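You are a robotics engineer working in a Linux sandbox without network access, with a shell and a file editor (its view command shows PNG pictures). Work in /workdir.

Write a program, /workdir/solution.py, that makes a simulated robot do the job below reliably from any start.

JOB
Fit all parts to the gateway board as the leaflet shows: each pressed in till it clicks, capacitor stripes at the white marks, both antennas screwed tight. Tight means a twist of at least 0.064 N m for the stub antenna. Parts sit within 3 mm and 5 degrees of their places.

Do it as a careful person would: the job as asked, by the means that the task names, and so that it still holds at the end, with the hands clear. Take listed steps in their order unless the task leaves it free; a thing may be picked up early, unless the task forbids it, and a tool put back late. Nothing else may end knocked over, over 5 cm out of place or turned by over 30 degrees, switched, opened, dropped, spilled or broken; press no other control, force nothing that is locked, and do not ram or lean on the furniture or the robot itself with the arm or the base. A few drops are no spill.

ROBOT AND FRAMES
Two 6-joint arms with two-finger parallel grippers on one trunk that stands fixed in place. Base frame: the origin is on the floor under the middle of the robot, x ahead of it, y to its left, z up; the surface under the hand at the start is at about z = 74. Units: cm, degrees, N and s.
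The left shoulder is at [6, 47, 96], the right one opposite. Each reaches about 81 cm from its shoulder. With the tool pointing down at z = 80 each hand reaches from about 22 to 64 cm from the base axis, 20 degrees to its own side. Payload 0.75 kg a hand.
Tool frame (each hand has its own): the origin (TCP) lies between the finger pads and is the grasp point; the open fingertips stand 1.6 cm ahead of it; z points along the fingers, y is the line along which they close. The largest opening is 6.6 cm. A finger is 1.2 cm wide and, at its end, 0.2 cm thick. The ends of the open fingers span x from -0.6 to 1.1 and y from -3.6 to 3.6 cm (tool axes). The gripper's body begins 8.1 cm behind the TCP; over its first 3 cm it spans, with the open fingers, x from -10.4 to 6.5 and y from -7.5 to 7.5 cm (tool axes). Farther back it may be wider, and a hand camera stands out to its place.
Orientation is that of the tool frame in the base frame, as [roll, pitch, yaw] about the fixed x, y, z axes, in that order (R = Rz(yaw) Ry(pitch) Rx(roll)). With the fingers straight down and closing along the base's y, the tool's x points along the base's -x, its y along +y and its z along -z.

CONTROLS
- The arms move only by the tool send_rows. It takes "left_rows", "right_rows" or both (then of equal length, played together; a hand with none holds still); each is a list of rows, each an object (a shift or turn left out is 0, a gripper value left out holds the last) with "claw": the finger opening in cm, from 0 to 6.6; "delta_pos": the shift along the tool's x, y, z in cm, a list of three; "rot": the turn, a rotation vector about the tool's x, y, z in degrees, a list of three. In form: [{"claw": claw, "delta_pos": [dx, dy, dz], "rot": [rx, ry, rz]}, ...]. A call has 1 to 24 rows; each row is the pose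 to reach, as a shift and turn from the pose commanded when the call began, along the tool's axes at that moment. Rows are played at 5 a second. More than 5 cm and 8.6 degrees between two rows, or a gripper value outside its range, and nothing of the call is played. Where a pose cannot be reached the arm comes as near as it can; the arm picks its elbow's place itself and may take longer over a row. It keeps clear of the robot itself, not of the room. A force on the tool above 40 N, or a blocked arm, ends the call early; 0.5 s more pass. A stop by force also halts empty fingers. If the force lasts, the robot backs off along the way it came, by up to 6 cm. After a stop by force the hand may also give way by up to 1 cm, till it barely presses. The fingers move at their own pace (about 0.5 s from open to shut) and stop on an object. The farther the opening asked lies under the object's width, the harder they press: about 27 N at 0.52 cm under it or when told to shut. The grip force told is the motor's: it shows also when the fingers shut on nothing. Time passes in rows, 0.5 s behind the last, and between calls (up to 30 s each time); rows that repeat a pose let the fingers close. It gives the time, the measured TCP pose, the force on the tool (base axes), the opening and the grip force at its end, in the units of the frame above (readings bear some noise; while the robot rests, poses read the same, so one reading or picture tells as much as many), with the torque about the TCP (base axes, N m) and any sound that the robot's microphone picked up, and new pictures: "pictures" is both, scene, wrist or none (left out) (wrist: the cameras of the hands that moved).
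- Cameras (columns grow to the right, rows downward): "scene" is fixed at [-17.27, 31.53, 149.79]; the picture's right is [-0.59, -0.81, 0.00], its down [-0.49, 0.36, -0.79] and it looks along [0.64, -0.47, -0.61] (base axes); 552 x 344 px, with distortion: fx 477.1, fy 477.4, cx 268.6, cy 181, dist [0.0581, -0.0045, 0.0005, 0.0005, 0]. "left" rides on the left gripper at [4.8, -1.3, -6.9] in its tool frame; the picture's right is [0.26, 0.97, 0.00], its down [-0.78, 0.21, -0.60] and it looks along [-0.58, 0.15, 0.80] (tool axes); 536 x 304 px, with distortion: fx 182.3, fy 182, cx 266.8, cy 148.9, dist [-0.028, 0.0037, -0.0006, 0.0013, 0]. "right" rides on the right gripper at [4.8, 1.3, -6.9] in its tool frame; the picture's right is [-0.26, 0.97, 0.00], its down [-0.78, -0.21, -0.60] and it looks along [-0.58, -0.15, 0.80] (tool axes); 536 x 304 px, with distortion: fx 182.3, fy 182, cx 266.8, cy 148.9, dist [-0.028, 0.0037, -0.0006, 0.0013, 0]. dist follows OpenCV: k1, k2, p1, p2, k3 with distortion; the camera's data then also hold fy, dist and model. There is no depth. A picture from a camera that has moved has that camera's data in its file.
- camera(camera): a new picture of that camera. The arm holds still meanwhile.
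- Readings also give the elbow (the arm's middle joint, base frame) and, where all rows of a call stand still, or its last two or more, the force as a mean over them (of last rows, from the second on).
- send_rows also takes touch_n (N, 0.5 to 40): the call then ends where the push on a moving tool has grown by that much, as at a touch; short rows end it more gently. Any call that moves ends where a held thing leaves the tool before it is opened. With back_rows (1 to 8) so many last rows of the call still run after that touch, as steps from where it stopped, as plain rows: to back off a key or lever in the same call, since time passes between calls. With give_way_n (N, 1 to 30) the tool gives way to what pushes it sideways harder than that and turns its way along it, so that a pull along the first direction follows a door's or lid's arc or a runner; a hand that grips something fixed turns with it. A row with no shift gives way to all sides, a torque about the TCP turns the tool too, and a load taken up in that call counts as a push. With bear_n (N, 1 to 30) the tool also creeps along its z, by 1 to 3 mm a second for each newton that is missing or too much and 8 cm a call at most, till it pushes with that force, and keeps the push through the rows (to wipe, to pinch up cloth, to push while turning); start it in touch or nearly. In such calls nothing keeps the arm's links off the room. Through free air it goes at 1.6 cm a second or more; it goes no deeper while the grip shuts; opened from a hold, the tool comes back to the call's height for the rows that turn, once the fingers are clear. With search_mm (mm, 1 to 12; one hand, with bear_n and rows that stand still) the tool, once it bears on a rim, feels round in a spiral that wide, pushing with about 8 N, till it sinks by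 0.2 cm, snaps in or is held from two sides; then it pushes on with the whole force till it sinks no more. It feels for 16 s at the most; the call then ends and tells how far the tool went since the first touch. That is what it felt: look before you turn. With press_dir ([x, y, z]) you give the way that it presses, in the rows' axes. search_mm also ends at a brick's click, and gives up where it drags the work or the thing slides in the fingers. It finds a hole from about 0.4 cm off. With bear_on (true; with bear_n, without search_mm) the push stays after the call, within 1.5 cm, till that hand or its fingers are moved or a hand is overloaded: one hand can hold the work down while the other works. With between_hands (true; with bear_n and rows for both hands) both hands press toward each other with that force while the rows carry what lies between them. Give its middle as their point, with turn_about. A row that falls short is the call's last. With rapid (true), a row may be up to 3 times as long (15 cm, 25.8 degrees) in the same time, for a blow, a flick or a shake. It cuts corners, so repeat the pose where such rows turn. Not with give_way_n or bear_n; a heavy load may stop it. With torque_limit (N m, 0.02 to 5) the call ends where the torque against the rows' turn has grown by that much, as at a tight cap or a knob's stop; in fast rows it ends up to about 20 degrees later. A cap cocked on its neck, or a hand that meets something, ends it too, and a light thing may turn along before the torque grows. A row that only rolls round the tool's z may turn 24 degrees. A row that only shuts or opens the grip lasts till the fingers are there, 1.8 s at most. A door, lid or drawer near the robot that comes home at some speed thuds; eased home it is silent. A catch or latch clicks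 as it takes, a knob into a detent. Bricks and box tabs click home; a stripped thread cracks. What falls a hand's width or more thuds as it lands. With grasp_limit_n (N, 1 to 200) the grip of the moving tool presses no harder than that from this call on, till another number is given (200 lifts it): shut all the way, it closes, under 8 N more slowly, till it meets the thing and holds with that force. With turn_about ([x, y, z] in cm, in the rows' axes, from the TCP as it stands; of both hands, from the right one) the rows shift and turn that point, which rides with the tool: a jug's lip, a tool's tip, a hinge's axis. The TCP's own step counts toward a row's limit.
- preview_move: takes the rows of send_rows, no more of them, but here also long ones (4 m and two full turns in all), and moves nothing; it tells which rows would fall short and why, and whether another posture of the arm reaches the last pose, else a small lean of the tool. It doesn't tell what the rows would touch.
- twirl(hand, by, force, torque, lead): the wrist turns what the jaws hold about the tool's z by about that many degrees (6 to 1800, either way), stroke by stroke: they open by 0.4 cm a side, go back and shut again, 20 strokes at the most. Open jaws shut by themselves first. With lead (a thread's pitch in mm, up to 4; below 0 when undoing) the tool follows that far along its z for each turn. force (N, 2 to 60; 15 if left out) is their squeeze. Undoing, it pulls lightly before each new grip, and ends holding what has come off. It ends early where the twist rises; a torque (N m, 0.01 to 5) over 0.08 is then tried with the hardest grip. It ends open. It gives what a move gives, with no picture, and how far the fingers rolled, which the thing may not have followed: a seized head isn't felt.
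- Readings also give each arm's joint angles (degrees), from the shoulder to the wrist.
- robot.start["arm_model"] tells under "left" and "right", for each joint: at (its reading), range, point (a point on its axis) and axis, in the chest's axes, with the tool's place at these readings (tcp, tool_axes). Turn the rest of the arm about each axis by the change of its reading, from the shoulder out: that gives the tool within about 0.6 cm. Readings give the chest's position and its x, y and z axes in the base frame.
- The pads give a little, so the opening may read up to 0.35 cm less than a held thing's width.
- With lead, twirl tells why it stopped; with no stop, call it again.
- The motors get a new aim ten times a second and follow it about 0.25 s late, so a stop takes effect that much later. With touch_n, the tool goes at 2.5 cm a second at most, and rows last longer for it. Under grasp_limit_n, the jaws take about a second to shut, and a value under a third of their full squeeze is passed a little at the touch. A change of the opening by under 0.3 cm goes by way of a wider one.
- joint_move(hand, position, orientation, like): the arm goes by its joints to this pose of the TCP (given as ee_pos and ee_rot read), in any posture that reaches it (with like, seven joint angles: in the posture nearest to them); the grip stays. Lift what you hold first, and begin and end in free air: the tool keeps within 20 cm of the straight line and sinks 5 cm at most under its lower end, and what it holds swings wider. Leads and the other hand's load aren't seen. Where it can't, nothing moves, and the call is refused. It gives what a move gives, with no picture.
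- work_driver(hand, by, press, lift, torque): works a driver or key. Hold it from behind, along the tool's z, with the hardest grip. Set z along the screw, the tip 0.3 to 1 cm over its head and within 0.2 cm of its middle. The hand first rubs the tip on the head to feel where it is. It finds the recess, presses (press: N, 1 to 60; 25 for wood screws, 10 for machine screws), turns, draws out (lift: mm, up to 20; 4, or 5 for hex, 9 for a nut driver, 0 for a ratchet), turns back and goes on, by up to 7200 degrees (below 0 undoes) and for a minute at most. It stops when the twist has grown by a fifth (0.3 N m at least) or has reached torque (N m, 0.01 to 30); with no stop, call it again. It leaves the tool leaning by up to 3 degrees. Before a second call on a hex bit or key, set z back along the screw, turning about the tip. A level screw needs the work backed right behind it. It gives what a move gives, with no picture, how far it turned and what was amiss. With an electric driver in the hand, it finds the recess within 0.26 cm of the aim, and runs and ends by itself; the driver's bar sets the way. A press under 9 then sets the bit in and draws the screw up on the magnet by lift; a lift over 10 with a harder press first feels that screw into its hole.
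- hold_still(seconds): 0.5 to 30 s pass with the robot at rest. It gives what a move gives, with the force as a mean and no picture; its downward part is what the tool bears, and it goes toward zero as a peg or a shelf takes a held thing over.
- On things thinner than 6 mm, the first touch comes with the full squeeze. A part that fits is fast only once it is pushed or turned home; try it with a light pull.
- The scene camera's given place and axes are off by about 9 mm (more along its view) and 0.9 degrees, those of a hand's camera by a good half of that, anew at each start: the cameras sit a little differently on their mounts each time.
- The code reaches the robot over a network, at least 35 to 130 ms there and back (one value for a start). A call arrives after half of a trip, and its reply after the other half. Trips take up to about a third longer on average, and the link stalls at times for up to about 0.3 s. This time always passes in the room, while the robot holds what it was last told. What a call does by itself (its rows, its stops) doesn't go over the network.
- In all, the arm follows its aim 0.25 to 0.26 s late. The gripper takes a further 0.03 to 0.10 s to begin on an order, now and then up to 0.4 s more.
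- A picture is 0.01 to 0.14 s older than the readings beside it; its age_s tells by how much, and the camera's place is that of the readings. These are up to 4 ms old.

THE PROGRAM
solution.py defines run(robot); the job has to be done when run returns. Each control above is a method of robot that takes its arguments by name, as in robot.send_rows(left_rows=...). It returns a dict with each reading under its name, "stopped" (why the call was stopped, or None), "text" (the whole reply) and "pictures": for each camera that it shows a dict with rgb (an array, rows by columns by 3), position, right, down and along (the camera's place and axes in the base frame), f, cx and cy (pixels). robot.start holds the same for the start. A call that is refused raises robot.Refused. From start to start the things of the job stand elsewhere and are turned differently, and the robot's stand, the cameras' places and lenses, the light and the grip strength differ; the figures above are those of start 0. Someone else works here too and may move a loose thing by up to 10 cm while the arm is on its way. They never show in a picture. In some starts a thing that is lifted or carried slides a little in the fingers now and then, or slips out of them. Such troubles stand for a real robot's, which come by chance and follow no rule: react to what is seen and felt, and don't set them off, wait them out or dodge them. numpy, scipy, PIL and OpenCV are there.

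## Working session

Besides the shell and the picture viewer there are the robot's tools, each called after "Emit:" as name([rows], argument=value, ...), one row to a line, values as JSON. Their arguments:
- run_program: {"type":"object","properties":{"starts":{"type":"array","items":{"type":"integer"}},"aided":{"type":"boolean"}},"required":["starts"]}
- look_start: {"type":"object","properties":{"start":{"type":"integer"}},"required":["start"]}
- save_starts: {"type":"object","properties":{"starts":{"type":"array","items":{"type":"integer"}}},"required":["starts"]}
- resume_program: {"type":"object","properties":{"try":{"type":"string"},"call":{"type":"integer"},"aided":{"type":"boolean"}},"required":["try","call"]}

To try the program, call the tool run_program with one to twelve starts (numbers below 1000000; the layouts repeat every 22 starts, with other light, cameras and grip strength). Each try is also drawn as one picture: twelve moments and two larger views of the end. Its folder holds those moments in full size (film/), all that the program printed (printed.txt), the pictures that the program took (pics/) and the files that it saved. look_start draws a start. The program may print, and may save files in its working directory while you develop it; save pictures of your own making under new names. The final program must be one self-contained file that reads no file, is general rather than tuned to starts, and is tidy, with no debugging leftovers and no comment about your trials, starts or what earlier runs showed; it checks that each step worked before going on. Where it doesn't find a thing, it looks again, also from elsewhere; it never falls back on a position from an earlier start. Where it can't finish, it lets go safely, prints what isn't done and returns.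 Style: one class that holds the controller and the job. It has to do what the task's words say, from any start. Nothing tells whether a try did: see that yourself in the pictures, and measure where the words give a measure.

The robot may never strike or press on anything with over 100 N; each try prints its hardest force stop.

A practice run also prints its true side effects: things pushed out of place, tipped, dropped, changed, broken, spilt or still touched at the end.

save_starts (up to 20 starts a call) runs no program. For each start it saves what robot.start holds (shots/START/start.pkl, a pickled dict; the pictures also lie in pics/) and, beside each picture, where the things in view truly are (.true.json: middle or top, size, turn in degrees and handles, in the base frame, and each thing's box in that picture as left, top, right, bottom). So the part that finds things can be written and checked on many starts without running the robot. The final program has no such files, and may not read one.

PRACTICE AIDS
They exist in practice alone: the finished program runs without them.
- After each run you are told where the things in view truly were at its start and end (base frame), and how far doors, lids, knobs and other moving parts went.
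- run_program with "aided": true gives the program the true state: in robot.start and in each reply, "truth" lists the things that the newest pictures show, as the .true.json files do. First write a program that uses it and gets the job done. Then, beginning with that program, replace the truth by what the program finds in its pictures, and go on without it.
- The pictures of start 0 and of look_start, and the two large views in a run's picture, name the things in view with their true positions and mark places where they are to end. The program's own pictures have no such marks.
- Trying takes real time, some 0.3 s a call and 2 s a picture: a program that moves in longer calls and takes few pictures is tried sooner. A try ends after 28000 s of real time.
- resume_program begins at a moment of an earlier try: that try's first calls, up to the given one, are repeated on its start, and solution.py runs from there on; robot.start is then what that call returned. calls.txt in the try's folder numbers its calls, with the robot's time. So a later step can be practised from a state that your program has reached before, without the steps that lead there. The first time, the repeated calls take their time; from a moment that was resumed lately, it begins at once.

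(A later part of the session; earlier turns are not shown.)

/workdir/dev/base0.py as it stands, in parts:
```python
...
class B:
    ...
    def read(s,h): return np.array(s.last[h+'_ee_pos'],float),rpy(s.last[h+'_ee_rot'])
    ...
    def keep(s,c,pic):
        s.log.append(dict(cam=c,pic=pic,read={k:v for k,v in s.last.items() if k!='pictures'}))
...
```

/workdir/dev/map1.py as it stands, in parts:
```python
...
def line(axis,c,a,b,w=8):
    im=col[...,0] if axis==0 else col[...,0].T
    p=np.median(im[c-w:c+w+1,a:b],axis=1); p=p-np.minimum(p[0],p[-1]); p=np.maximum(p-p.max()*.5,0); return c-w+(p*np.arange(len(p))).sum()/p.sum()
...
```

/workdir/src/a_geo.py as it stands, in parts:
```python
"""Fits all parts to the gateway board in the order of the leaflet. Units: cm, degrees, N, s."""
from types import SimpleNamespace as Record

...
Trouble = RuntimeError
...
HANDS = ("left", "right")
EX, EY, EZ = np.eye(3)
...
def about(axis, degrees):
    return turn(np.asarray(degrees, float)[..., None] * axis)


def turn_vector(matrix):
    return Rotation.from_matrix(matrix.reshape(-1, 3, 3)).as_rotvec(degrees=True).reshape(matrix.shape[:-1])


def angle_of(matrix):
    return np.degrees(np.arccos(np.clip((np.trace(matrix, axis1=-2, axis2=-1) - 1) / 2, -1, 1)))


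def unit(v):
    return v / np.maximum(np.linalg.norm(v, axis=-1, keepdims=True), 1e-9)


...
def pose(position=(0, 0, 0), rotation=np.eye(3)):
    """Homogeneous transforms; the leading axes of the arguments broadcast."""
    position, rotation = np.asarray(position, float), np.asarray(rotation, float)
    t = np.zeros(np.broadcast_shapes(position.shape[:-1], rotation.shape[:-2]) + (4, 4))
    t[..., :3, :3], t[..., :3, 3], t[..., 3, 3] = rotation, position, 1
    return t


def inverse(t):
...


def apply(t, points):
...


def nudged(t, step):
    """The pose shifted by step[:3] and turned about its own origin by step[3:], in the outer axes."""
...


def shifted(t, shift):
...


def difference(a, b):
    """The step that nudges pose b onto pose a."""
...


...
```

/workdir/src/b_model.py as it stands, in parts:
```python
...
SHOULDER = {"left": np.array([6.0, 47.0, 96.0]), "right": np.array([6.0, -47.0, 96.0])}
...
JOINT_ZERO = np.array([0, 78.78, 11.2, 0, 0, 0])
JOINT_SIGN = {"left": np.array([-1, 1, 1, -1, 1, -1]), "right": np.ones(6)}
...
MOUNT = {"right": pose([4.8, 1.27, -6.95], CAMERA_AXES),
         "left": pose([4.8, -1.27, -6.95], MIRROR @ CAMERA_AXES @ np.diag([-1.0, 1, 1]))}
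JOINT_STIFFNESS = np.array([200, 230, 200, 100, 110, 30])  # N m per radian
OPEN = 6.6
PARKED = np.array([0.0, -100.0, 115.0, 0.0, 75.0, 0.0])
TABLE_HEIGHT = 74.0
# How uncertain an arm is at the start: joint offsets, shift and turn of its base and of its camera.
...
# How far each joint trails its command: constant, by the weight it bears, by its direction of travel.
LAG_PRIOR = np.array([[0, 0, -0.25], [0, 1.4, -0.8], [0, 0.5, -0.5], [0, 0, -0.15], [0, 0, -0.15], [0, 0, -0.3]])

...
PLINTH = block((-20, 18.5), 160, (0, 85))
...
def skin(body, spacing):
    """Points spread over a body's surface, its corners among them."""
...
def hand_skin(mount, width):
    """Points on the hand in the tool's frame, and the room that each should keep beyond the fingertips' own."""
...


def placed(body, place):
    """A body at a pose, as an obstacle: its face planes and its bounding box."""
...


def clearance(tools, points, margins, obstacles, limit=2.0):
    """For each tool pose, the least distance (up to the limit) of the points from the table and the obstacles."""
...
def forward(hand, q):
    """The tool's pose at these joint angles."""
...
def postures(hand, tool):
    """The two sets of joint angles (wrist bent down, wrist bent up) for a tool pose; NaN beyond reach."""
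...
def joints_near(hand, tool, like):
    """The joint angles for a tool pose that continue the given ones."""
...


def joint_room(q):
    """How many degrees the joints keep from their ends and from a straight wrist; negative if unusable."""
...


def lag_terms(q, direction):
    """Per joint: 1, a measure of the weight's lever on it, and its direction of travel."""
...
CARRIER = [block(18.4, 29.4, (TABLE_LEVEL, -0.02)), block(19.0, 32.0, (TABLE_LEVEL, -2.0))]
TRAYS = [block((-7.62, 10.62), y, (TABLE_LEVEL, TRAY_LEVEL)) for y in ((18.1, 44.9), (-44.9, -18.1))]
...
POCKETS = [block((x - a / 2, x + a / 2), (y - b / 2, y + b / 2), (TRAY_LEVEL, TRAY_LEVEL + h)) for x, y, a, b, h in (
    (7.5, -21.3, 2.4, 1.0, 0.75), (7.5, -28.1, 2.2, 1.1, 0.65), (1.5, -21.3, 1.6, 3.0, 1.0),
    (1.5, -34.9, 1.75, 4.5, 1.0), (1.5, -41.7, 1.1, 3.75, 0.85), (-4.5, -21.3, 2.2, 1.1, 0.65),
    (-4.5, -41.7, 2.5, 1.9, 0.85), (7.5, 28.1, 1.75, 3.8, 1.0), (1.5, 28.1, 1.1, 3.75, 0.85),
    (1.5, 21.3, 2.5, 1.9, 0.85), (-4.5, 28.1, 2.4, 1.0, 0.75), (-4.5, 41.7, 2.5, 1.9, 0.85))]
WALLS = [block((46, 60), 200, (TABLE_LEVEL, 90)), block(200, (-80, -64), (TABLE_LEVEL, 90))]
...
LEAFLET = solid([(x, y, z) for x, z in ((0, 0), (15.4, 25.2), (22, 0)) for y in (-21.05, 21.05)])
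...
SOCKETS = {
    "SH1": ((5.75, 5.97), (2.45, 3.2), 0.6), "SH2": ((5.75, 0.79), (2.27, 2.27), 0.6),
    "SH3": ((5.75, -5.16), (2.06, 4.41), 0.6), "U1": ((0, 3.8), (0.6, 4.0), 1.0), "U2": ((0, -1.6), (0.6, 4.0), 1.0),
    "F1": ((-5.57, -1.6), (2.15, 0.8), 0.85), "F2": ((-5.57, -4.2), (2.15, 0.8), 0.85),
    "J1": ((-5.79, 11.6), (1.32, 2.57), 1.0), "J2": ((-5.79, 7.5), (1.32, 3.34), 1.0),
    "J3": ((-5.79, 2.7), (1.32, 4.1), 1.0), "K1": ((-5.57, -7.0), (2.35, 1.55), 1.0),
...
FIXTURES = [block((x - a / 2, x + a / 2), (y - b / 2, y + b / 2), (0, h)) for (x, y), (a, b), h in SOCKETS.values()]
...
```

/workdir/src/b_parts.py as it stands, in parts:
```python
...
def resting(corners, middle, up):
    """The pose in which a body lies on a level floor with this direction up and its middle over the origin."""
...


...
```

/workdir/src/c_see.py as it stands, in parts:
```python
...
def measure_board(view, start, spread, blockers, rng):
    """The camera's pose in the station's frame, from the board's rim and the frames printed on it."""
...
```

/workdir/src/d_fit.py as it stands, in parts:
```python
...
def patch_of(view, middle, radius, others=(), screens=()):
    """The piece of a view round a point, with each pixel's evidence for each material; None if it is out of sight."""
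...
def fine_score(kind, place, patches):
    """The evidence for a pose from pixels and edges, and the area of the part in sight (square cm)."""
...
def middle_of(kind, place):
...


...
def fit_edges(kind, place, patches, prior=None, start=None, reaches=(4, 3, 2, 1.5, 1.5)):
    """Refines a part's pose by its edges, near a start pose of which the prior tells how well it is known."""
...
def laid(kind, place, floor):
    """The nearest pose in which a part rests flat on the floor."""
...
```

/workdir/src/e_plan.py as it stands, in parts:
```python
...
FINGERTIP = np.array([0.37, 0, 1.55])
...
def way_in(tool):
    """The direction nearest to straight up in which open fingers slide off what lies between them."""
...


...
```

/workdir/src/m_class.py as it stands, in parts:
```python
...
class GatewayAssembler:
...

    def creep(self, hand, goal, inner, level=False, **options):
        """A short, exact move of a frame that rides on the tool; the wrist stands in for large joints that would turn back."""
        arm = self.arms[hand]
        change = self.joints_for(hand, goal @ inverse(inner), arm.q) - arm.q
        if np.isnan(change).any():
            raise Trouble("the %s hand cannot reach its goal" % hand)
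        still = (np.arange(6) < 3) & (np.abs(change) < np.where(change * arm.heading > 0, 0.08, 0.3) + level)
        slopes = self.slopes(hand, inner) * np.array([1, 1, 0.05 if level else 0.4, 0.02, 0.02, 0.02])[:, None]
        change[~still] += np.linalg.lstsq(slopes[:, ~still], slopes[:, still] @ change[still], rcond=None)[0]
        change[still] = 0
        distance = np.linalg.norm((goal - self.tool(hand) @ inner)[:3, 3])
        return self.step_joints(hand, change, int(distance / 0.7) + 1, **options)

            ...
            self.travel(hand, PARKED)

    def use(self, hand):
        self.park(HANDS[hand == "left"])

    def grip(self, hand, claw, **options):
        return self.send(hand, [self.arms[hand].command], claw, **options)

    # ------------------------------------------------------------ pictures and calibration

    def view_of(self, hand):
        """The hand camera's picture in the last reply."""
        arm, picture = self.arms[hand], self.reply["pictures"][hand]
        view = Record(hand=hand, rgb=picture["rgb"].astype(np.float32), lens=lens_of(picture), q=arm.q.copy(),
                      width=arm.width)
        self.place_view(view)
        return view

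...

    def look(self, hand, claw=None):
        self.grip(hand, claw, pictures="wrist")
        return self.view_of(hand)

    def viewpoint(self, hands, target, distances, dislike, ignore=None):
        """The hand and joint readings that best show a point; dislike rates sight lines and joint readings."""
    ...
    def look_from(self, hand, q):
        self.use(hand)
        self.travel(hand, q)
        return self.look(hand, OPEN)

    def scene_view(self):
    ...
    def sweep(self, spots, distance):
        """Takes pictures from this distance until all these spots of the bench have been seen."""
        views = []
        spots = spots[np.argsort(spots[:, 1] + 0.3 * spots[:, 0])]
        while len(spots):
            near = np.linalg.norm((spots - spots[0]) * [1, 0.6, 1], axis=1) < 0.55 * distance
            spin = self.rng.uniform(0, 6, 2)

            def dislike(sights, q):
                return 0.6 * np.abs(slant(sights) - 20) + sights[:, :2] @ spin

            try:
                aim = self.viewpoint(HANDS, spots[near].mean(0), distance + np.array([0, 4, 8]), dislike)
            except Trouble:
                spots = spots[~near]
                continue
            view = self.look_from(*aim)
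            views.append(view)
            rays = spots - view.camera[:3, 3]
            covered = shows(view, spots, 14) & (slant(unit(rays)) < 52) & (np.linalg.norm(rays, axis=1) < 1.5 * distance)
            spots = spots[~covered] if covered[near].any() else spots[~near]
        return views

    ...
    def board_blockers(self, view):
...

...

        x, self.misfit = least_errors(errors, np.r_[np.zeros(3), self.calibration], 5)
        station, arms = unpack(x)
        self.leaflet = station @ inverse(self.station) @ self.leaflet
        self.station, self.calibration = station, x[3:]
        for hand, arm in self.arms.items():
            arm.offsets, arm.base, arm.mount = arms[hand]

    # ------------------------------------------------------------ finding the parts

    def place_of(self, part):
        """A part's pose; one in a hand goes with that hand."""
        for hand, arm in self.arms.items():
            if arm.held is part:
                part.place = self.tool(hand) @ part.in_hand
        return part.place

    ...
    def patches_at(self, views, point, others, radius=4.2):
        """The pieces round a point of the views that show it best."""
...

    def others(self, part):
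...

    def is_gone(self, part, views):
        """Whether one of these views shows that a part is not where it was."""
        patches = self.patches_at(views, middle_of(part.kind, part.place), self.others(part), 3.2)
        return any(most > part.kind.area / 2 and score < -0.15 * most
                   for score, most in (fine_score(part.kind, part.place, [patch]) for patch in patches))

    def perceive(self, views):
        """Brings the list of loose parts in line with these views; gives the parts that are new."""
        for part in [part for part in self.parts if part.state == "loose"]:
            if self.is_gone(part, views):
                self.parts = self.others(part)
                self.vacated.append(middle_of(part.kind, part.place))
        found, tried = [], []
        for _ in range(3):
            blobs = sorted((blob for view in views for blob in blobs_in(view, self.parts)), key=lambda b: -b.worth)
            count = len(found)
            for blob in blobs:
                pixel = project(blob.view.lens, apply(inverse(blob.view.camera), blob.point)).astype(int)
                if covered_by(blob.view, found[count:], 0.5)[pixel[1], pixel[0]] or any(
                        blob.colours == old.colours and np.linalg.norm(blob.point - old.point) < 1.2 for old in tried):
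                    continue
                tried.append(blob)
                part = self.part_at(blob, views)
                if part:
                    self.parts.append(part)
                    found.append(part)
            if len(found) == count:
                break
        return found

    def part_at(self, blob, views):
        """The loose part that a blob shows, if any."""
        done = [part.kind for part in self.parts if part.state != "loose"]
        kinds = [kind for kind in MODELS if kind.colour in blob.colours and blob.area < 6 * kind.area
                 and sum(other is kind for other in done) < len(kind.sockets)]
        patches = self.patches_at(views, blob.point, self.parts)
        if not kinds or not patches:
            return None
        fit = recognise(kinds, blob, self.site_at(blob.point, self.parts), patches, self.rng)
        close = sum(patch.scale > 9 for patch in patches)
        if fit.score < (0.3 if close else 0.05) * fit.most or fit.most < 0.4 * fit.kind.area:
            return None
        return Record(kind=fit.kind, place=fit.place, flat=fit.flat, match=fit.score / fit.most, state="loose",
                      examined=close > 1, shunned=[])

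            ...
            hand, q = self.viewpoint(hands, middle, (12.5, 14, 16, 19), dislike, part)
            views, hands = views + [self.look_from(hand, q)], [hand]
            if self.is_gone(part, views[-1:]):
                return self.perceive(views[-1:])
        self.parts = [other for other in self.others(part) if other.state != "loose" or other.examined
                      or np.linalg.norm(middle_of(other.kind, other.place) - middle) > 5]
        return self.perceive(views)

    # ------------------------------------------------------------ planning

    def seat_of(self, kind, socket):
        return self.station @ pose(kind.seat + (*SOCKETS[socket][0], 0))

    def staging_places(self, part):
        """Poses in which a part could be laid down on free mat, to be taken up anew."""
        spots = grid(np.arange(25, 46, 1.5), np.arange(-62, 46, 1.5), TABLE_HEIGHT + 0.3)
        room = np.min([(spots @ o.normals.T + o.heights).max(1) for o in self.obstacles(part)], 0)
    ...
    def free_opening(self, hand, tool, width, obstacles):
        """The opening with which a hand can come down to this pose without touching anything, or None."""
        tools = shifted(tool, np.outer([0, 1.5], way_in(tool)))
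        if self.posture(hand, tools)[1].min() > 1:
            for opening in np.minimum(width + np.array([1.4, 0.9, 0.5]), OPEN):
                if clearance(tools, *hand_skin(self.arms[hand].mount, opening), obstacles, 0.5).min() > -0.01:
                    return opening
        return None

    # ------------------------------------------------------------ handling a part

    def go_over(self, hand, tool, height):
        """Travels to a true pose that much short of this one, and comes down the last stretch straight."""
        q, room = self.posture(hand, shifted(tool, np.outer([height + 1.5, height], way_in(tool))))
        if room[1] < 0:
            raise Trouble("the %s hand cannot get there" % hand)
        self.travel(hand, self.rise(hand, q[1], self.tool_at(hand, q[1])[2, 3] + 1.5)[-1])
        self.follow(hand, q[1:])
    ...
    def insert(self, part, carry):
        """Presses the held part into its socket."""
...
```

```bash
cd /workdir; cp -r src src_v1; python - <<'E'
s=open('src/m_class.py').read()
marks=['    # ------------------------------------------------------------ pictures and calibration','    # ------------------------------------------------------------ finding the parts','    # ------------------------------------------------------------ planning','    # ------------------------------------------------------------ handling a part']
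idx=[0]+[s.index(m) for m in marks]+[len(s)]
for n,a,b in zip(['m_motion','n_calibrate','o_find','p_plan','q_handle'],idx,idx[1:]): open(f'src/{n}.py','w').write(s[a:b])
import os; os.remove('src/m_class.py')
E
cat > src/m_motion.py <<'E'


# ---------------------------------------------------------------- the controller and the job

class GatewayAssembler:
    """Drives both arms, keeps a calibrated picture of the bench and fits the parts one by one."""

    def __init__(self, robot):
        self.robot = robot
        self.rng = np.random.default_rng(0)
        self.arms = {hand: Record(command=None, in_step=False, claw=OPEN, offsets=np.zeros(6), base=np.eye(4),
                                  mount=MOUNT[hand], mount_fits=[], board_fits=[], lag_data=[], lag=LAG_PRIOR.copy(),
                                  masks={}, held=None, mat_colours=[])
                     for hand in HANDS}
        self.station = self.leaflet = None
        self.parts, self.sounds, self.vacated = [], [], []
        self.calibration = np.zeros(36)
        self.take(robot.start)
        for arm in self.arms.values():
            arm.command = arm.reading

    # ------------------------------------------------------------ readings and motion

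    def take(self, reply):
        """Notes the readings of a reply."""
        self.reply = reply
        heard = " ".join(line for line in reply.get("text", "").splitlines() if line.startswith("heard"))
        self.sounds += re.findall("snap|pop|thud|crack", heard)
        for hand, arm in self.arms.items():
            axes = Rotation.from_euler("xyz", reply[hand + "_ee_rot"], degrees=True).as_matrix()
            arm.reading = pose(reply[hand + "_ee_pos"], axes)
            coarse = np.delete(reply[hand + "_joint angles"], 2) * JOINT_SIGN[hand] - JOINT_ZERO
            exact = joints_near(hand, arm.reading, coarse)
            arm.q = exact if np.abs(exact - coarse).max() < 1.5 else coarse
            arm.width = reply[hand + "_grip_width"]
            arm.force = np.array(reply.get(hand + "_mean force") or reply[hand + "_wrist_force"], float)
        return reply

    def moved(self, hand, reply, command):
        """Notes the outcome of a move; one that was stopped or that lost the held part is trouble."""
        arm = self.arms[hand]
        self.take(reply)
        arm.command = command
        if reply["stopped"]:
            arm.command, arm.in_step = forward(hand, self.aim_for(hand, arm.q, 0)), False
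        if arm.held and arm.width < arm.held.gripped - 0.45:
            self.forget(arm.held)
            arm.held = None
            raise Trouble("the %s hand lost its part" % hand)
        if reply["stopped"]:
            raise Trouble("the %s arm was stopped: %s" % (hand, reply["stopped"]))

    def tool_at(self, hand, q):
        arm = self.arms[hand]
        return arm.base @ forward(hand, q + arm.offsets)

    def tool(self, hand):
        """Where the tool truly is."""
        return self.tool_at(hand, self.arms[hand].q)

    def joints_for(self, hand, tool, like):
        """The joint readings at which the tool truly has this pose."""
        arm = self.arms[hand]
        return joints_near(hand, inverse(arm.base) @ tool, like + arm.offsets) - arm.offsets

    def aim_for(self, hand, q, travel):
        """The joint command that comes to rest at q after this travel, against weight and friction."""
        return q - (self.arms[hand].lag * lag_terms(q, np.clip(np.ones(6) * travel / 0.15, -1, 1))).sum(1)

    def learn_lag(self, hand, aim, travel):
        """Refits the model of how far each joint trails its command."""
        arm = self.arms[hand]
        arm.lag_data = arm.lag_data[-80:] + [(lag_terms(arm.q, np.sign(travel)), arm.q - aim, np.abs(travel) > 1)]
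        terms, lags, moved = (np.array(column) for column in zip(*arm.lag_data))
        for j in range(6):
            use = moved[:, j] & (np.abs(lags[:, j] - terms[:, j] @ LAG_PRIOR[j]) < 1.5)
            a, b = terms[use, j], lags[use, j]
            arm.lag[j] = np.linalg.solve(a.T @ a + 0.7 * np.eye(3), a.T @ b + 0.7 * LAG_PRIOR[j])

    def send(self, hand, commands, claw=None, **options):
        """Plays commanded poses as rows, with more rows between where the steps are too long."""
        arm = self.arms[hand]
        if claw is not None:
            arm.claw = float(np.clip(claw, 0, OPEN))
        poses = [arm.command]
        for command in commands:
            start, step = poses[-1], difference(command, poses[-1])
            count = int(max(np.linalg.norm(step[:3]) / 4.8, np.linalg.norm(step[3:]) / 8.4)) + 1
            poses += [nudged(start, step * i / count) for i in range(1, count)] + [command]
        for batch in np.array_split(poses[1:], (len(poses) + 22) // 24):
            rows = [{"claw": arm.claw, "delta_pos": step[:3, 3].tolist(), "rot": turn_vector(step[:3, :3]).tolist()}
                    for step in inverse(arm.command) @ batch]
            self.moved(hand, self.robot.send_rows(**{hand + "_rows": rows}, **options), batch[-1])

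    def follow(self, hand, path, free=True, **options):
        """Moves through joint readings and eases into the last, commanding each so that the arm would rest on it."""
        arm = self.arms[hand]
        last = path[-1] - [arm.q, *path][-2]
        size = np.abs(last * JOINT_LEVERS).max()
        path = [*path[:-1], *(path[-1] - last * left / size for left in (1.4, 0.3) if size > 1.6 * left), path[-1]]
        aims, travel = [], np.zeros(6)
        for before, q in zip([arm.q, *path], path):
            travel = np.where(travel * (q - before) > 0, travel, 0) + q - before
            aims.append(self.aim_for(hand, q, travel))
        self.send(hand, forward(hand, np.array(aims)), **options)
        if free and arm.in_step:
            self.learn_lag(hand, aims[-1], travel)

    def straight_path(self, hand, q, goal, stride):
        """Joint readings along a straight line from q to a true pose, or None if the arm cannot follow it."""
        start = self.tool_at(hand, q)
        step = difference(goal, start)
        count = int(np.ceil(max(np.linalg.norm(step[:3]) / stride, np.linalg.norm(step[3:]) / 5.5, 0.01)))
        path = [q]
        for i in range(1, count + 1):
            path.append(self.joints_for(hand, nudged(start, step * i / count), path[-1]))
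        path = np.array(path)
        if np.isnan(path).any() or np.abs(np.diff(path, axis=0)).max() > 20 or joint_room(path[1:]).min() < -5:
            return None
        return path[1:]

    def slopes(self, hand, inner):
        """How a frame that rides on the tool shifts and turns for a degree of each joint."""
        q = self.arms[hand].q
        return difference(self.tool_at(hand, q + 0.01 * np.eye(6)) @ inner, self.tool_at(hand, q) @ inner).T * 100

    def small_change(self, hand, goal, inner, level=False):
        """The joint changes that take a frame on the tool to a goal; the wrist stands in for large joints that would barely move."""
        arm = self.arms[hand]
        change = self.joints_for(hand, goal @ inverse(inner), arm.q) - arm.q
        if np.isnan(change).any():
            raise Trouble("the %s hand cannot reach its goal" % hand)
        still = np.abs(change) < np.array([0.25, 0.1, 0.3, 0, 0, 0]) * (1 + 4 * level)
        slopes = self.slopes(hand, inner) * np.array([1, 1, 0.05 if level else 0.4, 0.02, 0.02, 0.02])[:, None]
        change[~still] += np.linalg.lstsq(slopes[:, ~still], slopes[:, still] @ change[still], rcond=None)[0]
        return np.where(still, 0, change)

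    def creep(self, hand, goal, inner, level=False):
        """A short, exact move of a frame that rides on the tool."""
        change = self.small_change(hand, goal, inner, level)
        count = int(np.linalg.norm((goal - self.tool(hand) @ inner)[:3, 3]) / 0.8) + 1
        self.follow(hand, self.arms[hand].q + np.outer(np.arange(1, count + 1) / count, change), free=False)

    def line_up(self, hand, goal, inner, tolerance):
        """Brings a frame that rides on the tool over its goal, at the height that it has."""
        for attempt in range(4):
            error = (goal - self.tool(hand) @ inner)[:3, 3]
            if np.linalg.norm(error[:2]) < tolerance * (1 + attempt / 2):
                break
            self.creep(hand, shifted(goal, -error[2] * EZ), inner, level=np.linalg.norm(error[:2]) < 0.35)

    def bear(self, hand, inner, force, shifts=((0, 0, 0),)):
        """Presses with a frame that rides on the tool, while the wrist shifts it sideways from where it is."""
        arm, slopes = self.arms[hand], self.slopes(hand, inner)
        push = np.degrees(np.degrees(force @ slopes[:3]) / 100 / JOINT_STIFFNESS)
        sideways = np.linalg.pinv(slopes[:, 3:] * np.array([1, 1, 0.05, 0.02, 0.02, 0.05])[:, None])[:, :3]
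        path = arm.q + np.c_[np.zeros((len(shifts), 3)), np.array(shifts) @ sideways.T]
        steps = np.diff(path, axis=0, prepend=[arm.q])
        aims = np.array([self.aim_for(hand, q, np.r_[push[:3], step[3:]]) for q, step in zip(path, steps)]) + push
        self.send(hand, forward(hand, np.r_[[(joints_near(hand, arm.command, arm.q) + aims[0]) / 2], aims]))

    def swing(self, hand, q):
        """Goes by the joints to these joint readings."""
        arm = self.arms[hand]
        travel = q - arm.q
        aim = self.aim_for(hand, q, travel)
        command = forward(hand, aim)
        angles = Rotation.from_matrix(command[:3, :3]).as_euler("xyz", degrees=True)
        like = np.insert((aim + JOINT_ZERO) * JOINT_SIGN[hand], 2, 0.0)
        self.moved(hand, self.robot.joint_move(hand=hand, position=command[:3, 3].tolist(), orientation=angles.tolist(),
                                               like=like.tolist()), command)
        arm.in_step = True
        self.learn_lag(hand, aim, travel)

    def obstacles(self, without=None):
        """Everything that the hands must keep clear of."""
        things = [placed(PLINTH, np.eye(4)), placed(LEAFLET, self.leaflet)]
        things += [placed(body, self.station) for body in CARRIER + TRAYS + POCKETS + FIXTURES + WALLS]
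        return things + [placed(body, part.place) for part in self.parts if part is not without and part.state != "held"
                         for body in part.kind.bulk]

    def hand_points(self, hand, width=None):
        """Points on a hand and on what it holds, and the room that each should keep."""
        arm = self.arms[hand]
        points, margins = hand_skin(arm.mount, arm.width if width is None else width)
        load = apply(arm.held.in_hand, skin(arm.held.kind.hull, 0.8)) if arm.held else np.zeros((0, 3))
        return np.r_[points, load], np.r_[margins, np.zeros(len(load))]

    def posture(self, hand, tools):
        """The joint readings best suited for true tool poses, and the room that they leave the joints."""
        arm = self.arms[hand]
        both = postures(hand, inverse(arm.base) @ tools) - arm.offsets
        room = joint_room(both)
        merit = np.where(room < 0, -999, np.minimum(room, 15) - 0.1 * np.abs(np.nan_to_num(both[..., 3])))
        best = merit.argmax(-1)[..., None]
        return np.take_along_axis(both, best[..., None], -2)[..., 0, :], np.take_along_axis(room, best, -1)[..., 0]

    def rise(self, hand, q, height):
        """Joint readings on the way up from q until the tool is at this height: straight, or by the shoulder."""
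        tool = self.tool_at(hand, q)
        climb = height - tool[2, 3]
        if climb < 0.3:
            return np.array([q])
        path = self.straight_path(hand, q, shifted(tool, climb * way_in(tool) / way_in(tool)[2]), 3.0)
        if path is None:
            lever = np.linalg.norm((tool[:3, 3] - SHOULDER[hand])[:2])
            path = q - np.outer(np.linspace(0, np.degrees(climb / lever), int(climb / 3) + 2)[1:], np.eye(6)[1])
        return np.r_[[q], path]

    def find_way(self, hand, q):
        """Joint readings up from the present ones, across, and down to q, as low and direct as the obstacles allow."""
        arm = self.arms[hand]
        points, obstacles = self.hand_points(hand), self.obstacles()
        best = (0.3, None)
        for tuck, height in itertools.product((0, 0.5, 1), (0, 8, 11, 14, 17, 20, 24, 28, 34)):
            up, down = (self.rise(hand, end, TABLE_HEIGHT + height) for end in (arm.q, q))
            corners = [up[-1], *(end[-1] + tuck * TUCKING * (PARKED - end[-1]) for end in (up, down) if tuck), down[-1]]
            across = np.concatenate([np.linspace(a, b, int(np.abs(b - a).max() / 3) + 2) for a, b in zip(corners, corners[1:])])
            tools = self.tool_at(hand, across)
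            wanted = np.minimum(1 + np.minimum(*(np.abs(across - across[i]).max(1) for i in (0, -1))) / 8, 2.5)
            if clearance(tools[::4], *points, obstacles, 1.0).min() > best[0]:
                room = (clearance(tools, *points, obstacles, 2.5) / wanted).min()
                best = max(best, (room, (up[1:], corners, down[-2::-1])), key=lambda way: way[0])
                if room >= 1:
                    break
        if best[1] is None:
            raise Trouble("no free way for the %s hand" % hand)
        return best[1]

    def travel(self, hand, q, onward=()):
        """Goes to joint readings, and then on along a path."""
        arm = self.arms[hand]
        path, corners, down = (list(piece) for piece in self.find_way(hand, q))
        for a, b in zip(corners, corners[1:]):
            if a[4] * b[4] < 0 or not arm.in_step:
                if path:
                    self.follow(hand, path)
                path = []
                try:
                    self.swing(hand, b)
                    continue
                except self.robot.Refused:
                    if a[4] * b[4] < 0:
                        self.swing(hand, np.r_[a[:3], b[3:]])
                        a = arm.q
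            steps = np.abs(difference(*(forward(hand, np.linspace(a, b, 21))[s] for s in (np.s_[1:], np.s_[:-1]))))
            count = 20 * max(np.linalg.norm(steps[:, :3], axis=1).max() / 4.2, np.linalg.norm(steps[:, 3:], axis=1).max() / 7.8)
            path += list(np.linspace(a, b, int(count) + 2)[1:])
        if path + down + list(onward):
            self.follow(hand, path + down + list(onward))

    def park(self, hand):
        """Takes an arm out of the other one's way."""
        if np.abs(self.arms[hand].q - PARKED).max() > 3:
            self.travel(hand, PARKED)

    def use(self, hand):
        self.park(HANDS[hand == "left"])

    def grip(self, hand, claw, **options):
        """Sets the fingers' opening, with the arm at ease where it is."""
        self.send(hand, [forward(hand, self.aim_for(hand, self.arms[hand].q, 0))], claw, **options)

E
python - <<'E'
p='/workdir/src/a_geo.py'; s=open(p).read()
s=s.replace('from types import SimpleNamespace as Record','import itertools\nimport re\nfrom types import SimpleNamespace as Record'); open(p,'w').write(s)
p='/workdir/src/b_model.py'; s=open(p).read()
s=s.replace('OPEN = 6.6\n','JOINT_LEVERS = np.array([1, 1, 1, 0.3, 0.4, 0.2])  # roughly, cm at the tool per degree\nOPEN = 6.6\n')
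s=s.replace('TABLE_HEIGHT = 74.0','TUCKING = np.array([0, 1, 1, 0, 0, 0])\nTABLE_HEIGHT = 74.0')
s=s.replace('LAG_PRIOR = np.array([[0, 0, -0.25], [0, 1.4, -0.8], [0, 0.5, -0.5], [0, 0, -0.15], [0, 0, -0.15], [0, 0, -0.3]])','LAG_PRIOR = np.array([[0, 0, -0.2], [-0.1, 1.35, -0.7], [-0.2, 0.8, -0.4], [0, 0.3, -0.12], [0, 0.15, -0.1], [0, 0, -0.3]])')
open(p,'w').write(s)
E
```

```text
(no output)
```

```bash
cd /workdir; python - <<'E'
import re
def sub(p,a,b,n=1):
    s=open(p).read(); assert a in s,(p,a); open(p,'w').write(s.replace(a,b) if n==0 else s.replace(a,b,n))
M='src/m_motion.py'
sub(M,"self.parts, self.sounds, self.vacated = [], [], []","self.parts, self.sounds, self.vacated, self.setbacks = [], [], [], []")
sub(M,"arm.width < arm.held.gripped - 0.45:","arm.width < max(arm.held.gripped - 0.45, arm.held.gripped / 2):")
sub(M,"            self.forget(arm.held)\n","            self.place_of(arm.held)\n            self.forget(arm.held)\n")
sub(M,"def send(self, hand, commands, claw=None, **options):","def send(self, hand, commands, claw=None, look=False):")
sub(M,'''        """Plays commanded poses as rows, with more rows between where the steps are too long."""''','''        """Plays commanded poses as rows, with more between where the steps are long; with look, gives the view at the end."""''')
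sub(M,'''        for batch in np.array_split(poses[1:], (len(poses) + 22) // 24):
''','''        batches = np.array_split(poses[1:], (len(poses) + 22) // 24)
        for batch in batches:
''')
sub(M,'''            self.moved(hand, self.robot.send_rows(**{hand + "_rows": rows}, **options), batch[-1])
''','''            pictures = "wrist" if look and batch is batches[-1] else "none"
            self.moved(hand, self.robot.send_rows(**{hand + "_rows": rows}, pictures=pictures), batch[-1])
        return self.view_of(hand) if look else None
''')
sub(M,'''        self.send(hand, forward(hand, np.array(aims)), **options)
        if free and arm.in_step:
            self.learn_lag(hand, aims[-1], travel)
''','''        view = self.send(hand, forward(hand, np.array(aims)), **options)
        if free and arm.in_step:
            self.learn_lag(hand, aims[-1], travel)
        return view
''')
sub(M,"def creep(self, hand, goal, inner, level=False):","def creep(self, hand, goal, inner, level=False, **options):")
sub(M,"        self.follow(hand, self.arms[hand].q + np.outer(np.arange(1, count + 1) / count, change), free=False)","        return self.follow(hand, self.arms[hand].q + np.outer(np.arange(1, count + 1) / count, change), False, **options)")
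sub(M,"def travel(self, hand, q, onward=()):","def travel(self, hand, q, onward=(), **options):")
sub(M,'''        if path + down + list(onward):
            self.follow(hand, path + down + list(onward))
''','''        return self.follow(hand, path + down + list(onward) or [q], **options)
''')
sub(M,"        self.send(hand, [forward(hand, self.aim_for(hand, self.arms[hand].q, 0))], claw, **options)","        return self.send(hand, [forward(hand, self.aim_for(hand, self.arms[hand].q, 0))], claw, **options)")
sub(M,"def grip(self, hand, claw, **options):","def rest(self, hand, claw=None, **options):")
sub(M,'''"""Sets the fingers' opening, with the arm at ease where it is."""''','''"""Leaves the arm at ease where it is; the fingers may get another opening."""''')
N='src/n_calibrate.py'
sub(N,'''    def look(self, hand, claw=None):
        self.grip(hand, claw, pictures="wrist")
        return self.view_of(hand)

''','')
sub(N,'''        self.travel(hand, q)
        return self.look(hand, OPEN)
''','''        view = self.travel(hand, q, look=self.arms[hand].claw == OPEN)
        return view or self.rest(hand, OPEN, look=True)
''')
sub(N,'''                aim = self.viewpoint(HANDS, spots[near].mean(0), distance + np.array([0, 4, 8]), dislike)
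            except Trouble:
                spots = spots[~near]
                continue
            view = self.look_from(*aim)
''','''                view = self.look_from(*self.viewpoint(HANDS, spots[near].mean(0), distance + np.array([0, 4, 8]), dislike))
            except (Trouble, self.robot.Refused):
                spots = spots[~near]
                continue
''')
O='src/o_find.py'
sub(O,'''                self.parts = self.others(part)
                self.vacated.append(middle_of(part.kind, part.place))
''','''                self.forget(part)
''')
sub(O,'''    def is_gone(self''','''    def forget(self, part):
        """Notes that a part has left its place, near which it is to be sought."""
        self.parts = self.others(part)
        self.vacated.append(middle_of(part.kind, part.place) * (1, 1, 0) + (TABLE_HEIGHT + 1) * EZ)

    def is_gone(self''')
sub(O,"examined=close > 1, shunned=[])","examined=close > 1)")
E
cat > src/q_handle.py <<'E'
    # ------------------------------------------------------------ handling a part

    def go_over(self, hand, tool, height, **options):
        """Travels to that much short of a true pose, coming down the last stretch straight; gives the view from there."""
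        q, room = self.posture(hand, shifted(tool, height * way_in(tool)))
        if room < 0:
            raise Trouble("the %s hand cannot get there" % hand)
        down = self.rise(hand, q, self.tool_at(hand, q)[2, 3] + 1.5)[::-1]
        return self.travel(hand, down[0], down[1:], look=True, **options)

    def lift(self, hand, height, **options):
        """Draws the hand up from where it is."""
        return self.follow(hand, self.rise(hand, self.arms[hand].q, self.tool(hand)[2, 3] + height, 1.2)[1:], **options)

    def pick(self, part, carry):
        """Takes a loose part up."""
        hand, kind, arm = carry.hand, part.kind, self.arms[carry.hand]
        tool, tip = part.place @ carry.hold, pose(FINGERTIP)
        roomy = all(clearance(shifted(tool, 2.5 * way_in(tool))[None], *self.hand_points(hand, width), self.obstacles(), 0.5) >= 0.5
                    for width in np.linspace(carry.opening, OPEN, 3))
        self.use(hand)
        if arm.claw != (OPEN if roomy else carry.opening):
            self.rest(hand, OPEN if roomy else carry.opening)
        view = self.go_over(hand, tool, 2.5)
        if self.is_gone(part, [view]):
            self.perceive([view])
            raise Trouble("the %s has been moved" % kind.name)
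        patches = self.patches_at([view], middle_of(kind, part.place), self.others(part), 3.2)
        if patches:
            prior = np.diag(1 / np.square([0.2, 0.2, 0.05, 0.7, 0.7, 4]))
            part.place = fit_edges(kind, part.place, patches, prior)[0]
        tool, part.examined = part.place @ carry.hold, False
        above = shifted(tool, way_in(tool)) @ tip
        self.rest(hand, carry.opening)
        self.creep(hand, above, tip)
        self.line_up(hand, above, tip, 0.08)
        thin = part.flat and np.ptp(apply(part.place, kind.hull.vertices)[:, 2]) < 0.8
        for attempt in range(3):
            self.creep(hand, shifted(tool, -(0.2 * thin + 0.08 * attempt) * EZ) @ tip, tip)
            if (self.tool(hand) @ tip - tool @ tip)[2, 3] < 0.1:
                break
        self.line_up(hand, tool @ tip, tip, 0.09)
        before = inverse(self.tool(hand)) @ part.place
        self.rest(hand, carry.width - 1)
        if not -0.35 < arm.width - carry.width < 0.15:
            self.let_go(hand, carry.opening)
            raise Trouble("the %s is not gripped as it should be" % kind.name)
        part.state, arm.held, part.gripped, part.in_hand = "held", part, arm.width, self.centred(part, before, carry)
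        self.refit_held(hand, self.lift(hand, 3.0, look=True), 0.02)

    def centred(self, part, in_hand, carry):
        """A part's pose in the hand once the fingers have squared it up."""
        closing = in_hand[:3, :3] @ carry.hold[:3, 1]
        if part.kind.cylinder:
            closing = unit(EY - in_hand[1, 2] * in_hand[:3, 2])
        middle = pose(part.kind.bulk[0].vertices.mean(0))
        squaring = np.degrees(np.cross(closing, EY))
        return nudged(in_hand @ middle, np.r_[-(in_hand @ middle)[1, 3] * EY, squaring]) @ inverse(middle)

    def refit_held(self, hand, view, doubt):
        """Measures anew how a part sits in the hand; the new pose must explain that share more of the picture."""
        part = self.arms[hand].held
        place, axes = view.tool @ part.in_hand, np.kron(np.eye(2), view.tool[:3, :3])
        prior = axes @ np.diag(1 / np.square([0.1, 0.05, 0.1, 0.7, 1.5, 0.7])) @ axes.T
        patches = [patch_of(view, middle_of(part.kind, place), 3.2)]
        fitted = fit_edges(part.kind, place, patches, prior)[0]
        (old, most), (new, _) = (fine_score(part.kind, spot, patches) for spot in (place, fitted))
        if new > old + doubt * most:
            part.in_hand = inverse(view.tool) @ fitted
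        return round(old / most, 2), round(new / most, 2), difference(fitted @ pose(part.kind.height / 2 * EZ), place @ pose(part.kind.height / 2 * EZ))

    def let_go(self, hand, opening):
        """Opens the fingers where they are and draws them up; gives the view from there."""
        self.arms[hand].held = None
        self.rest(hand, opening)
        return self.lift(hand, 3.5, look=True)

    def lay_down(self, part, carry):
        """Sets the held part down on the mat."""
        hand, kind = carry.hand, part.kind
        self.refit_held(hand, self.go_over(hand, carry.goal @ inverse(part.in_hand), 1.2), 0.05)
        self.creep(hand, shifted(carry.goal, -0.15 * EZ), part.in_hand)
        if self.place_of(part)[2, 3] > carry.goal[2, 3] + 0.08:
            self.creep(hand, shifted(carry.goal, -0.25 * EZ), part.in_hand)
        part.place = laid(kind, self.place_of(part), TABLE_HEIGHT)
        part.state, part.flat, part.examined = "loose", True, False
        self.let_go(hand, carry.release)

    def sight_socket(self, part, carry, view):
        """The pose of the held part's seat as the arm's model has it here, from a view of the board."""
        self.refit_held(carry.hand, view, 0.08)
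        fit = measure_board(view, inverse(self.station) @ view.camera, (0.15,) * 3 + (0.3,) * 3, self.board_blockers(view), self.rng)
        return view.camera @ inverse(fit.camera) @ inverse(self.station) @ carry.goal

    def clicked(self):
        """Whether something has clicked home since the sounds were cleared, and has not come out again."""
        return [sound for sound in self.sounds if sound in ("snap", "pop")][-1:] == ["snap"]

    def feel_in(self, part, hand, seat, depth):
        """Lowers the held part into its socket, circling on the rim if it meets that; tells whether it went in."""
        self.creep(hand, shifted(seat, (depth - 0.45) * EZ), part.in_hand)
        for radius, force in ((0, 5), (0.1, 5), (0.2, 5), (0.1, 10), (0.3, 6), (None, None)):
            offset = (self.place_of(part) - seat)[:3, 3]
            if self.clicked() or offset[2] < depth - 0.28:
                return True
            if force:
                circle = about(EZ, np.arange(0, 361, 45) if radius else []) @ (radius * EX)
                self.bear(hand, part.in_hand, -force * EZ, np.r_[circle, [[0, 0, 0]]] - offset * (1, 1, 0))
        return False

    def press_home(self, part, hand, seat):
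        """Pushes a part that has entered its socket till it clicks; tells whether it did."""
        if not self.clicked():
            self.creep(hand, self.place_of(part) @ pose((seat - part.place)[2, 3] * EZ), part.in_hand)
        for force in (6, 11, 16, 21, 26, 30):
            if self.clicked():
                break
            self.bear(hand, part.in_hand, -force * EZ)
        self.rest(hand)
        return self.clicked()

    def insert(self, part, carry):
        """Presses the held part into its socket."""
        hand, depth = carry.hand, SOCKETS[carry.socket][2] - part.kind.seat[2]
        view = self.go_over(hand, shifted(carry.goal, depth * EZ) @ inverse(part.in_hand), 1.2)
        for _ in range(3):
            seat = self.sight_socket(part, carry, view)
            view = self.creep(hand, shifted(seat, (depth + 0.35) * EZ), part.in_hand, look=True)
            seat = self.sight_socket(part, carry, view)
            self.line_up(hand, seat, part.in_hand, 0.05)
            self.sounds.clear()
            if self.feel_in(part, hand, seat, depth) and self.press_home(part, hand, seat):
                part.state, part.place, part.socket = "seated", carry.goal, carry.socket
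                self.let_go(hand, carry.release)
                return
            self.rest(hand, look=True)
            view = self.lift(hand, depth + 1.2 - (self.place_of(part) - seat)[2, 3], look=True)
        raise Trouble("the %s does not go into %s" % (part.kind.name, carry.socket))

    def put_aside(self, hand):
        """Lays the held part down on free mat, as it rests best for the way it is held."""
        part, obstacles = self.arms[hand].held, self.obstacles()
        places = self.staging_places(part, [*part.kind.rests, resting(part.kind.hull.vertices, np.zeros(3), self.place_of(part)[2, :3])])
        tools = places @ inverse(part.in_hand)
        costs = self.awkwardness(hand, tools) + 20 * (angle_of(places[:, :3, :3] @ part.place[:3, :3].T) < 0)
        for i in np.argsort(costs)[:80]:
            opening = self.free_opening(hand, tools[i], part.gripped + 0.1, obstacles)
            if opening:
                return self.lay_down(part, Record(hand=hand, goal=places[i], release=opening))
        raise Trouble("no place for the %s" % part.kind.name)

E
cat src/p_plan.py | sed -n 1,40p
```

```text
    # ------------------------------------------------------------ planning

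    def seat_of(self, kind, socket):
        return self.station @ pose(kind.seat + (*SOCKETS[socket][0], 0))

    def staging_places(self, part):
        """Poses in which a part could be laid down on free mat, to be taken up anew."""
        spots = grid(np.arange(25, 46, 1.5), np.arange(-62, 46, 1.5), TABLE_HEIGHT + 0.3)
        room = np.min([(spots @ o.normals.T + o.heights).max(1) for o in self.obstacles(part)], 0)
        crowded = 6 * np.maximum(6 - room, 0) + 999 * (room < 3.2)
        chosen = {np.argmin(np.linalg.norm(spots[:, :2] - wish, axis=1) + crowded) for wish in ((30, 0), (35, -30), (36, 25))}
        spins = pose(rotation=about(EZ, np.arange(0, 360, 20)))
        return np.concatenate([pose(spots[i] - 0.3 * EZ) @ spins @ rest for i in chosen for rest in part.kind.rests])

    def plan(self, part, sockets, shunned):
        """The first carry on the best route of a part into one of these sockets, or with none to a free spot."""
        kind, grasps, obstacles = part.kind, grasps_of(part.kind), self.obstacles(part)
        seats = [(socket, self.seat_of(kind, socket) @ pose(rotation=spin)) for socket in sockets for spin in kind.symmetry[:4]]
        places = np.array([part.place] + [seat for _, seat in seats] + list(self.staging_places(part)))
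        seated = (np.arange(len(places)) > 0) & (np.arange(len(places)) <= len(seats))
        goals = seated if sockets else np.arange(len(places)) > 0
        usual = pose([grasp.places[grasp.cost.argmin()] for grasp in grasps], [grasp.axes for grasp in grasps])
        ups = places[:, 2, :3]
        leans = np.degrees(np.arccos(np.clip(-ups @ usual[:, :3, 2].T, -1, 1)))
        cants = np.degrees(np.arcsin(np.abs(ups @ usual[:, :3, 1].T).clip(0, 1)))
        able = np.nonzero((leans < 58) & (cants < np.where(np.arange(len(places)) == 0, 50, 35)[:, None]))
        tools = places[able[0]] @ usual[able[1]]
        costs = np.full((2, *leans.shape), np.inf, np.float32)
        for i, hand in enumerate(HANDS):
            q, room = self.posture(hand, tools)
            room = np.minimum(room, self.posture(hand, shifted(tools, 3 * EZ))[1])
            reach = np.linalg.norm((tools[:, :3, 3] - SHOULDER[hand])[:, :2], axis=1)
            cost = ((leans[able] / 32) ** 2 + (cants[able] / 14) ** 2 + np.maximum(12 - room, 0) ** 2 / 20
                    + np.maximum(reach - 50, 0) / 8 + np.maximum(25 - np.abs(q[:, 4]), 0) / 5)
            costs[i][able] = np.where(room > 2, cost * (1 + 0.5 * seated[able[0]]), np.inf)
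        for hand, axes in shunned:
            costs[HANDS.index(hand), 0, angle_of(usual[:, :3, :3] @ axes.T) < 25] += 6
        costs[:, 0] += (0 if part.flat else 1) * leans[0] / 20
        known = {}
```

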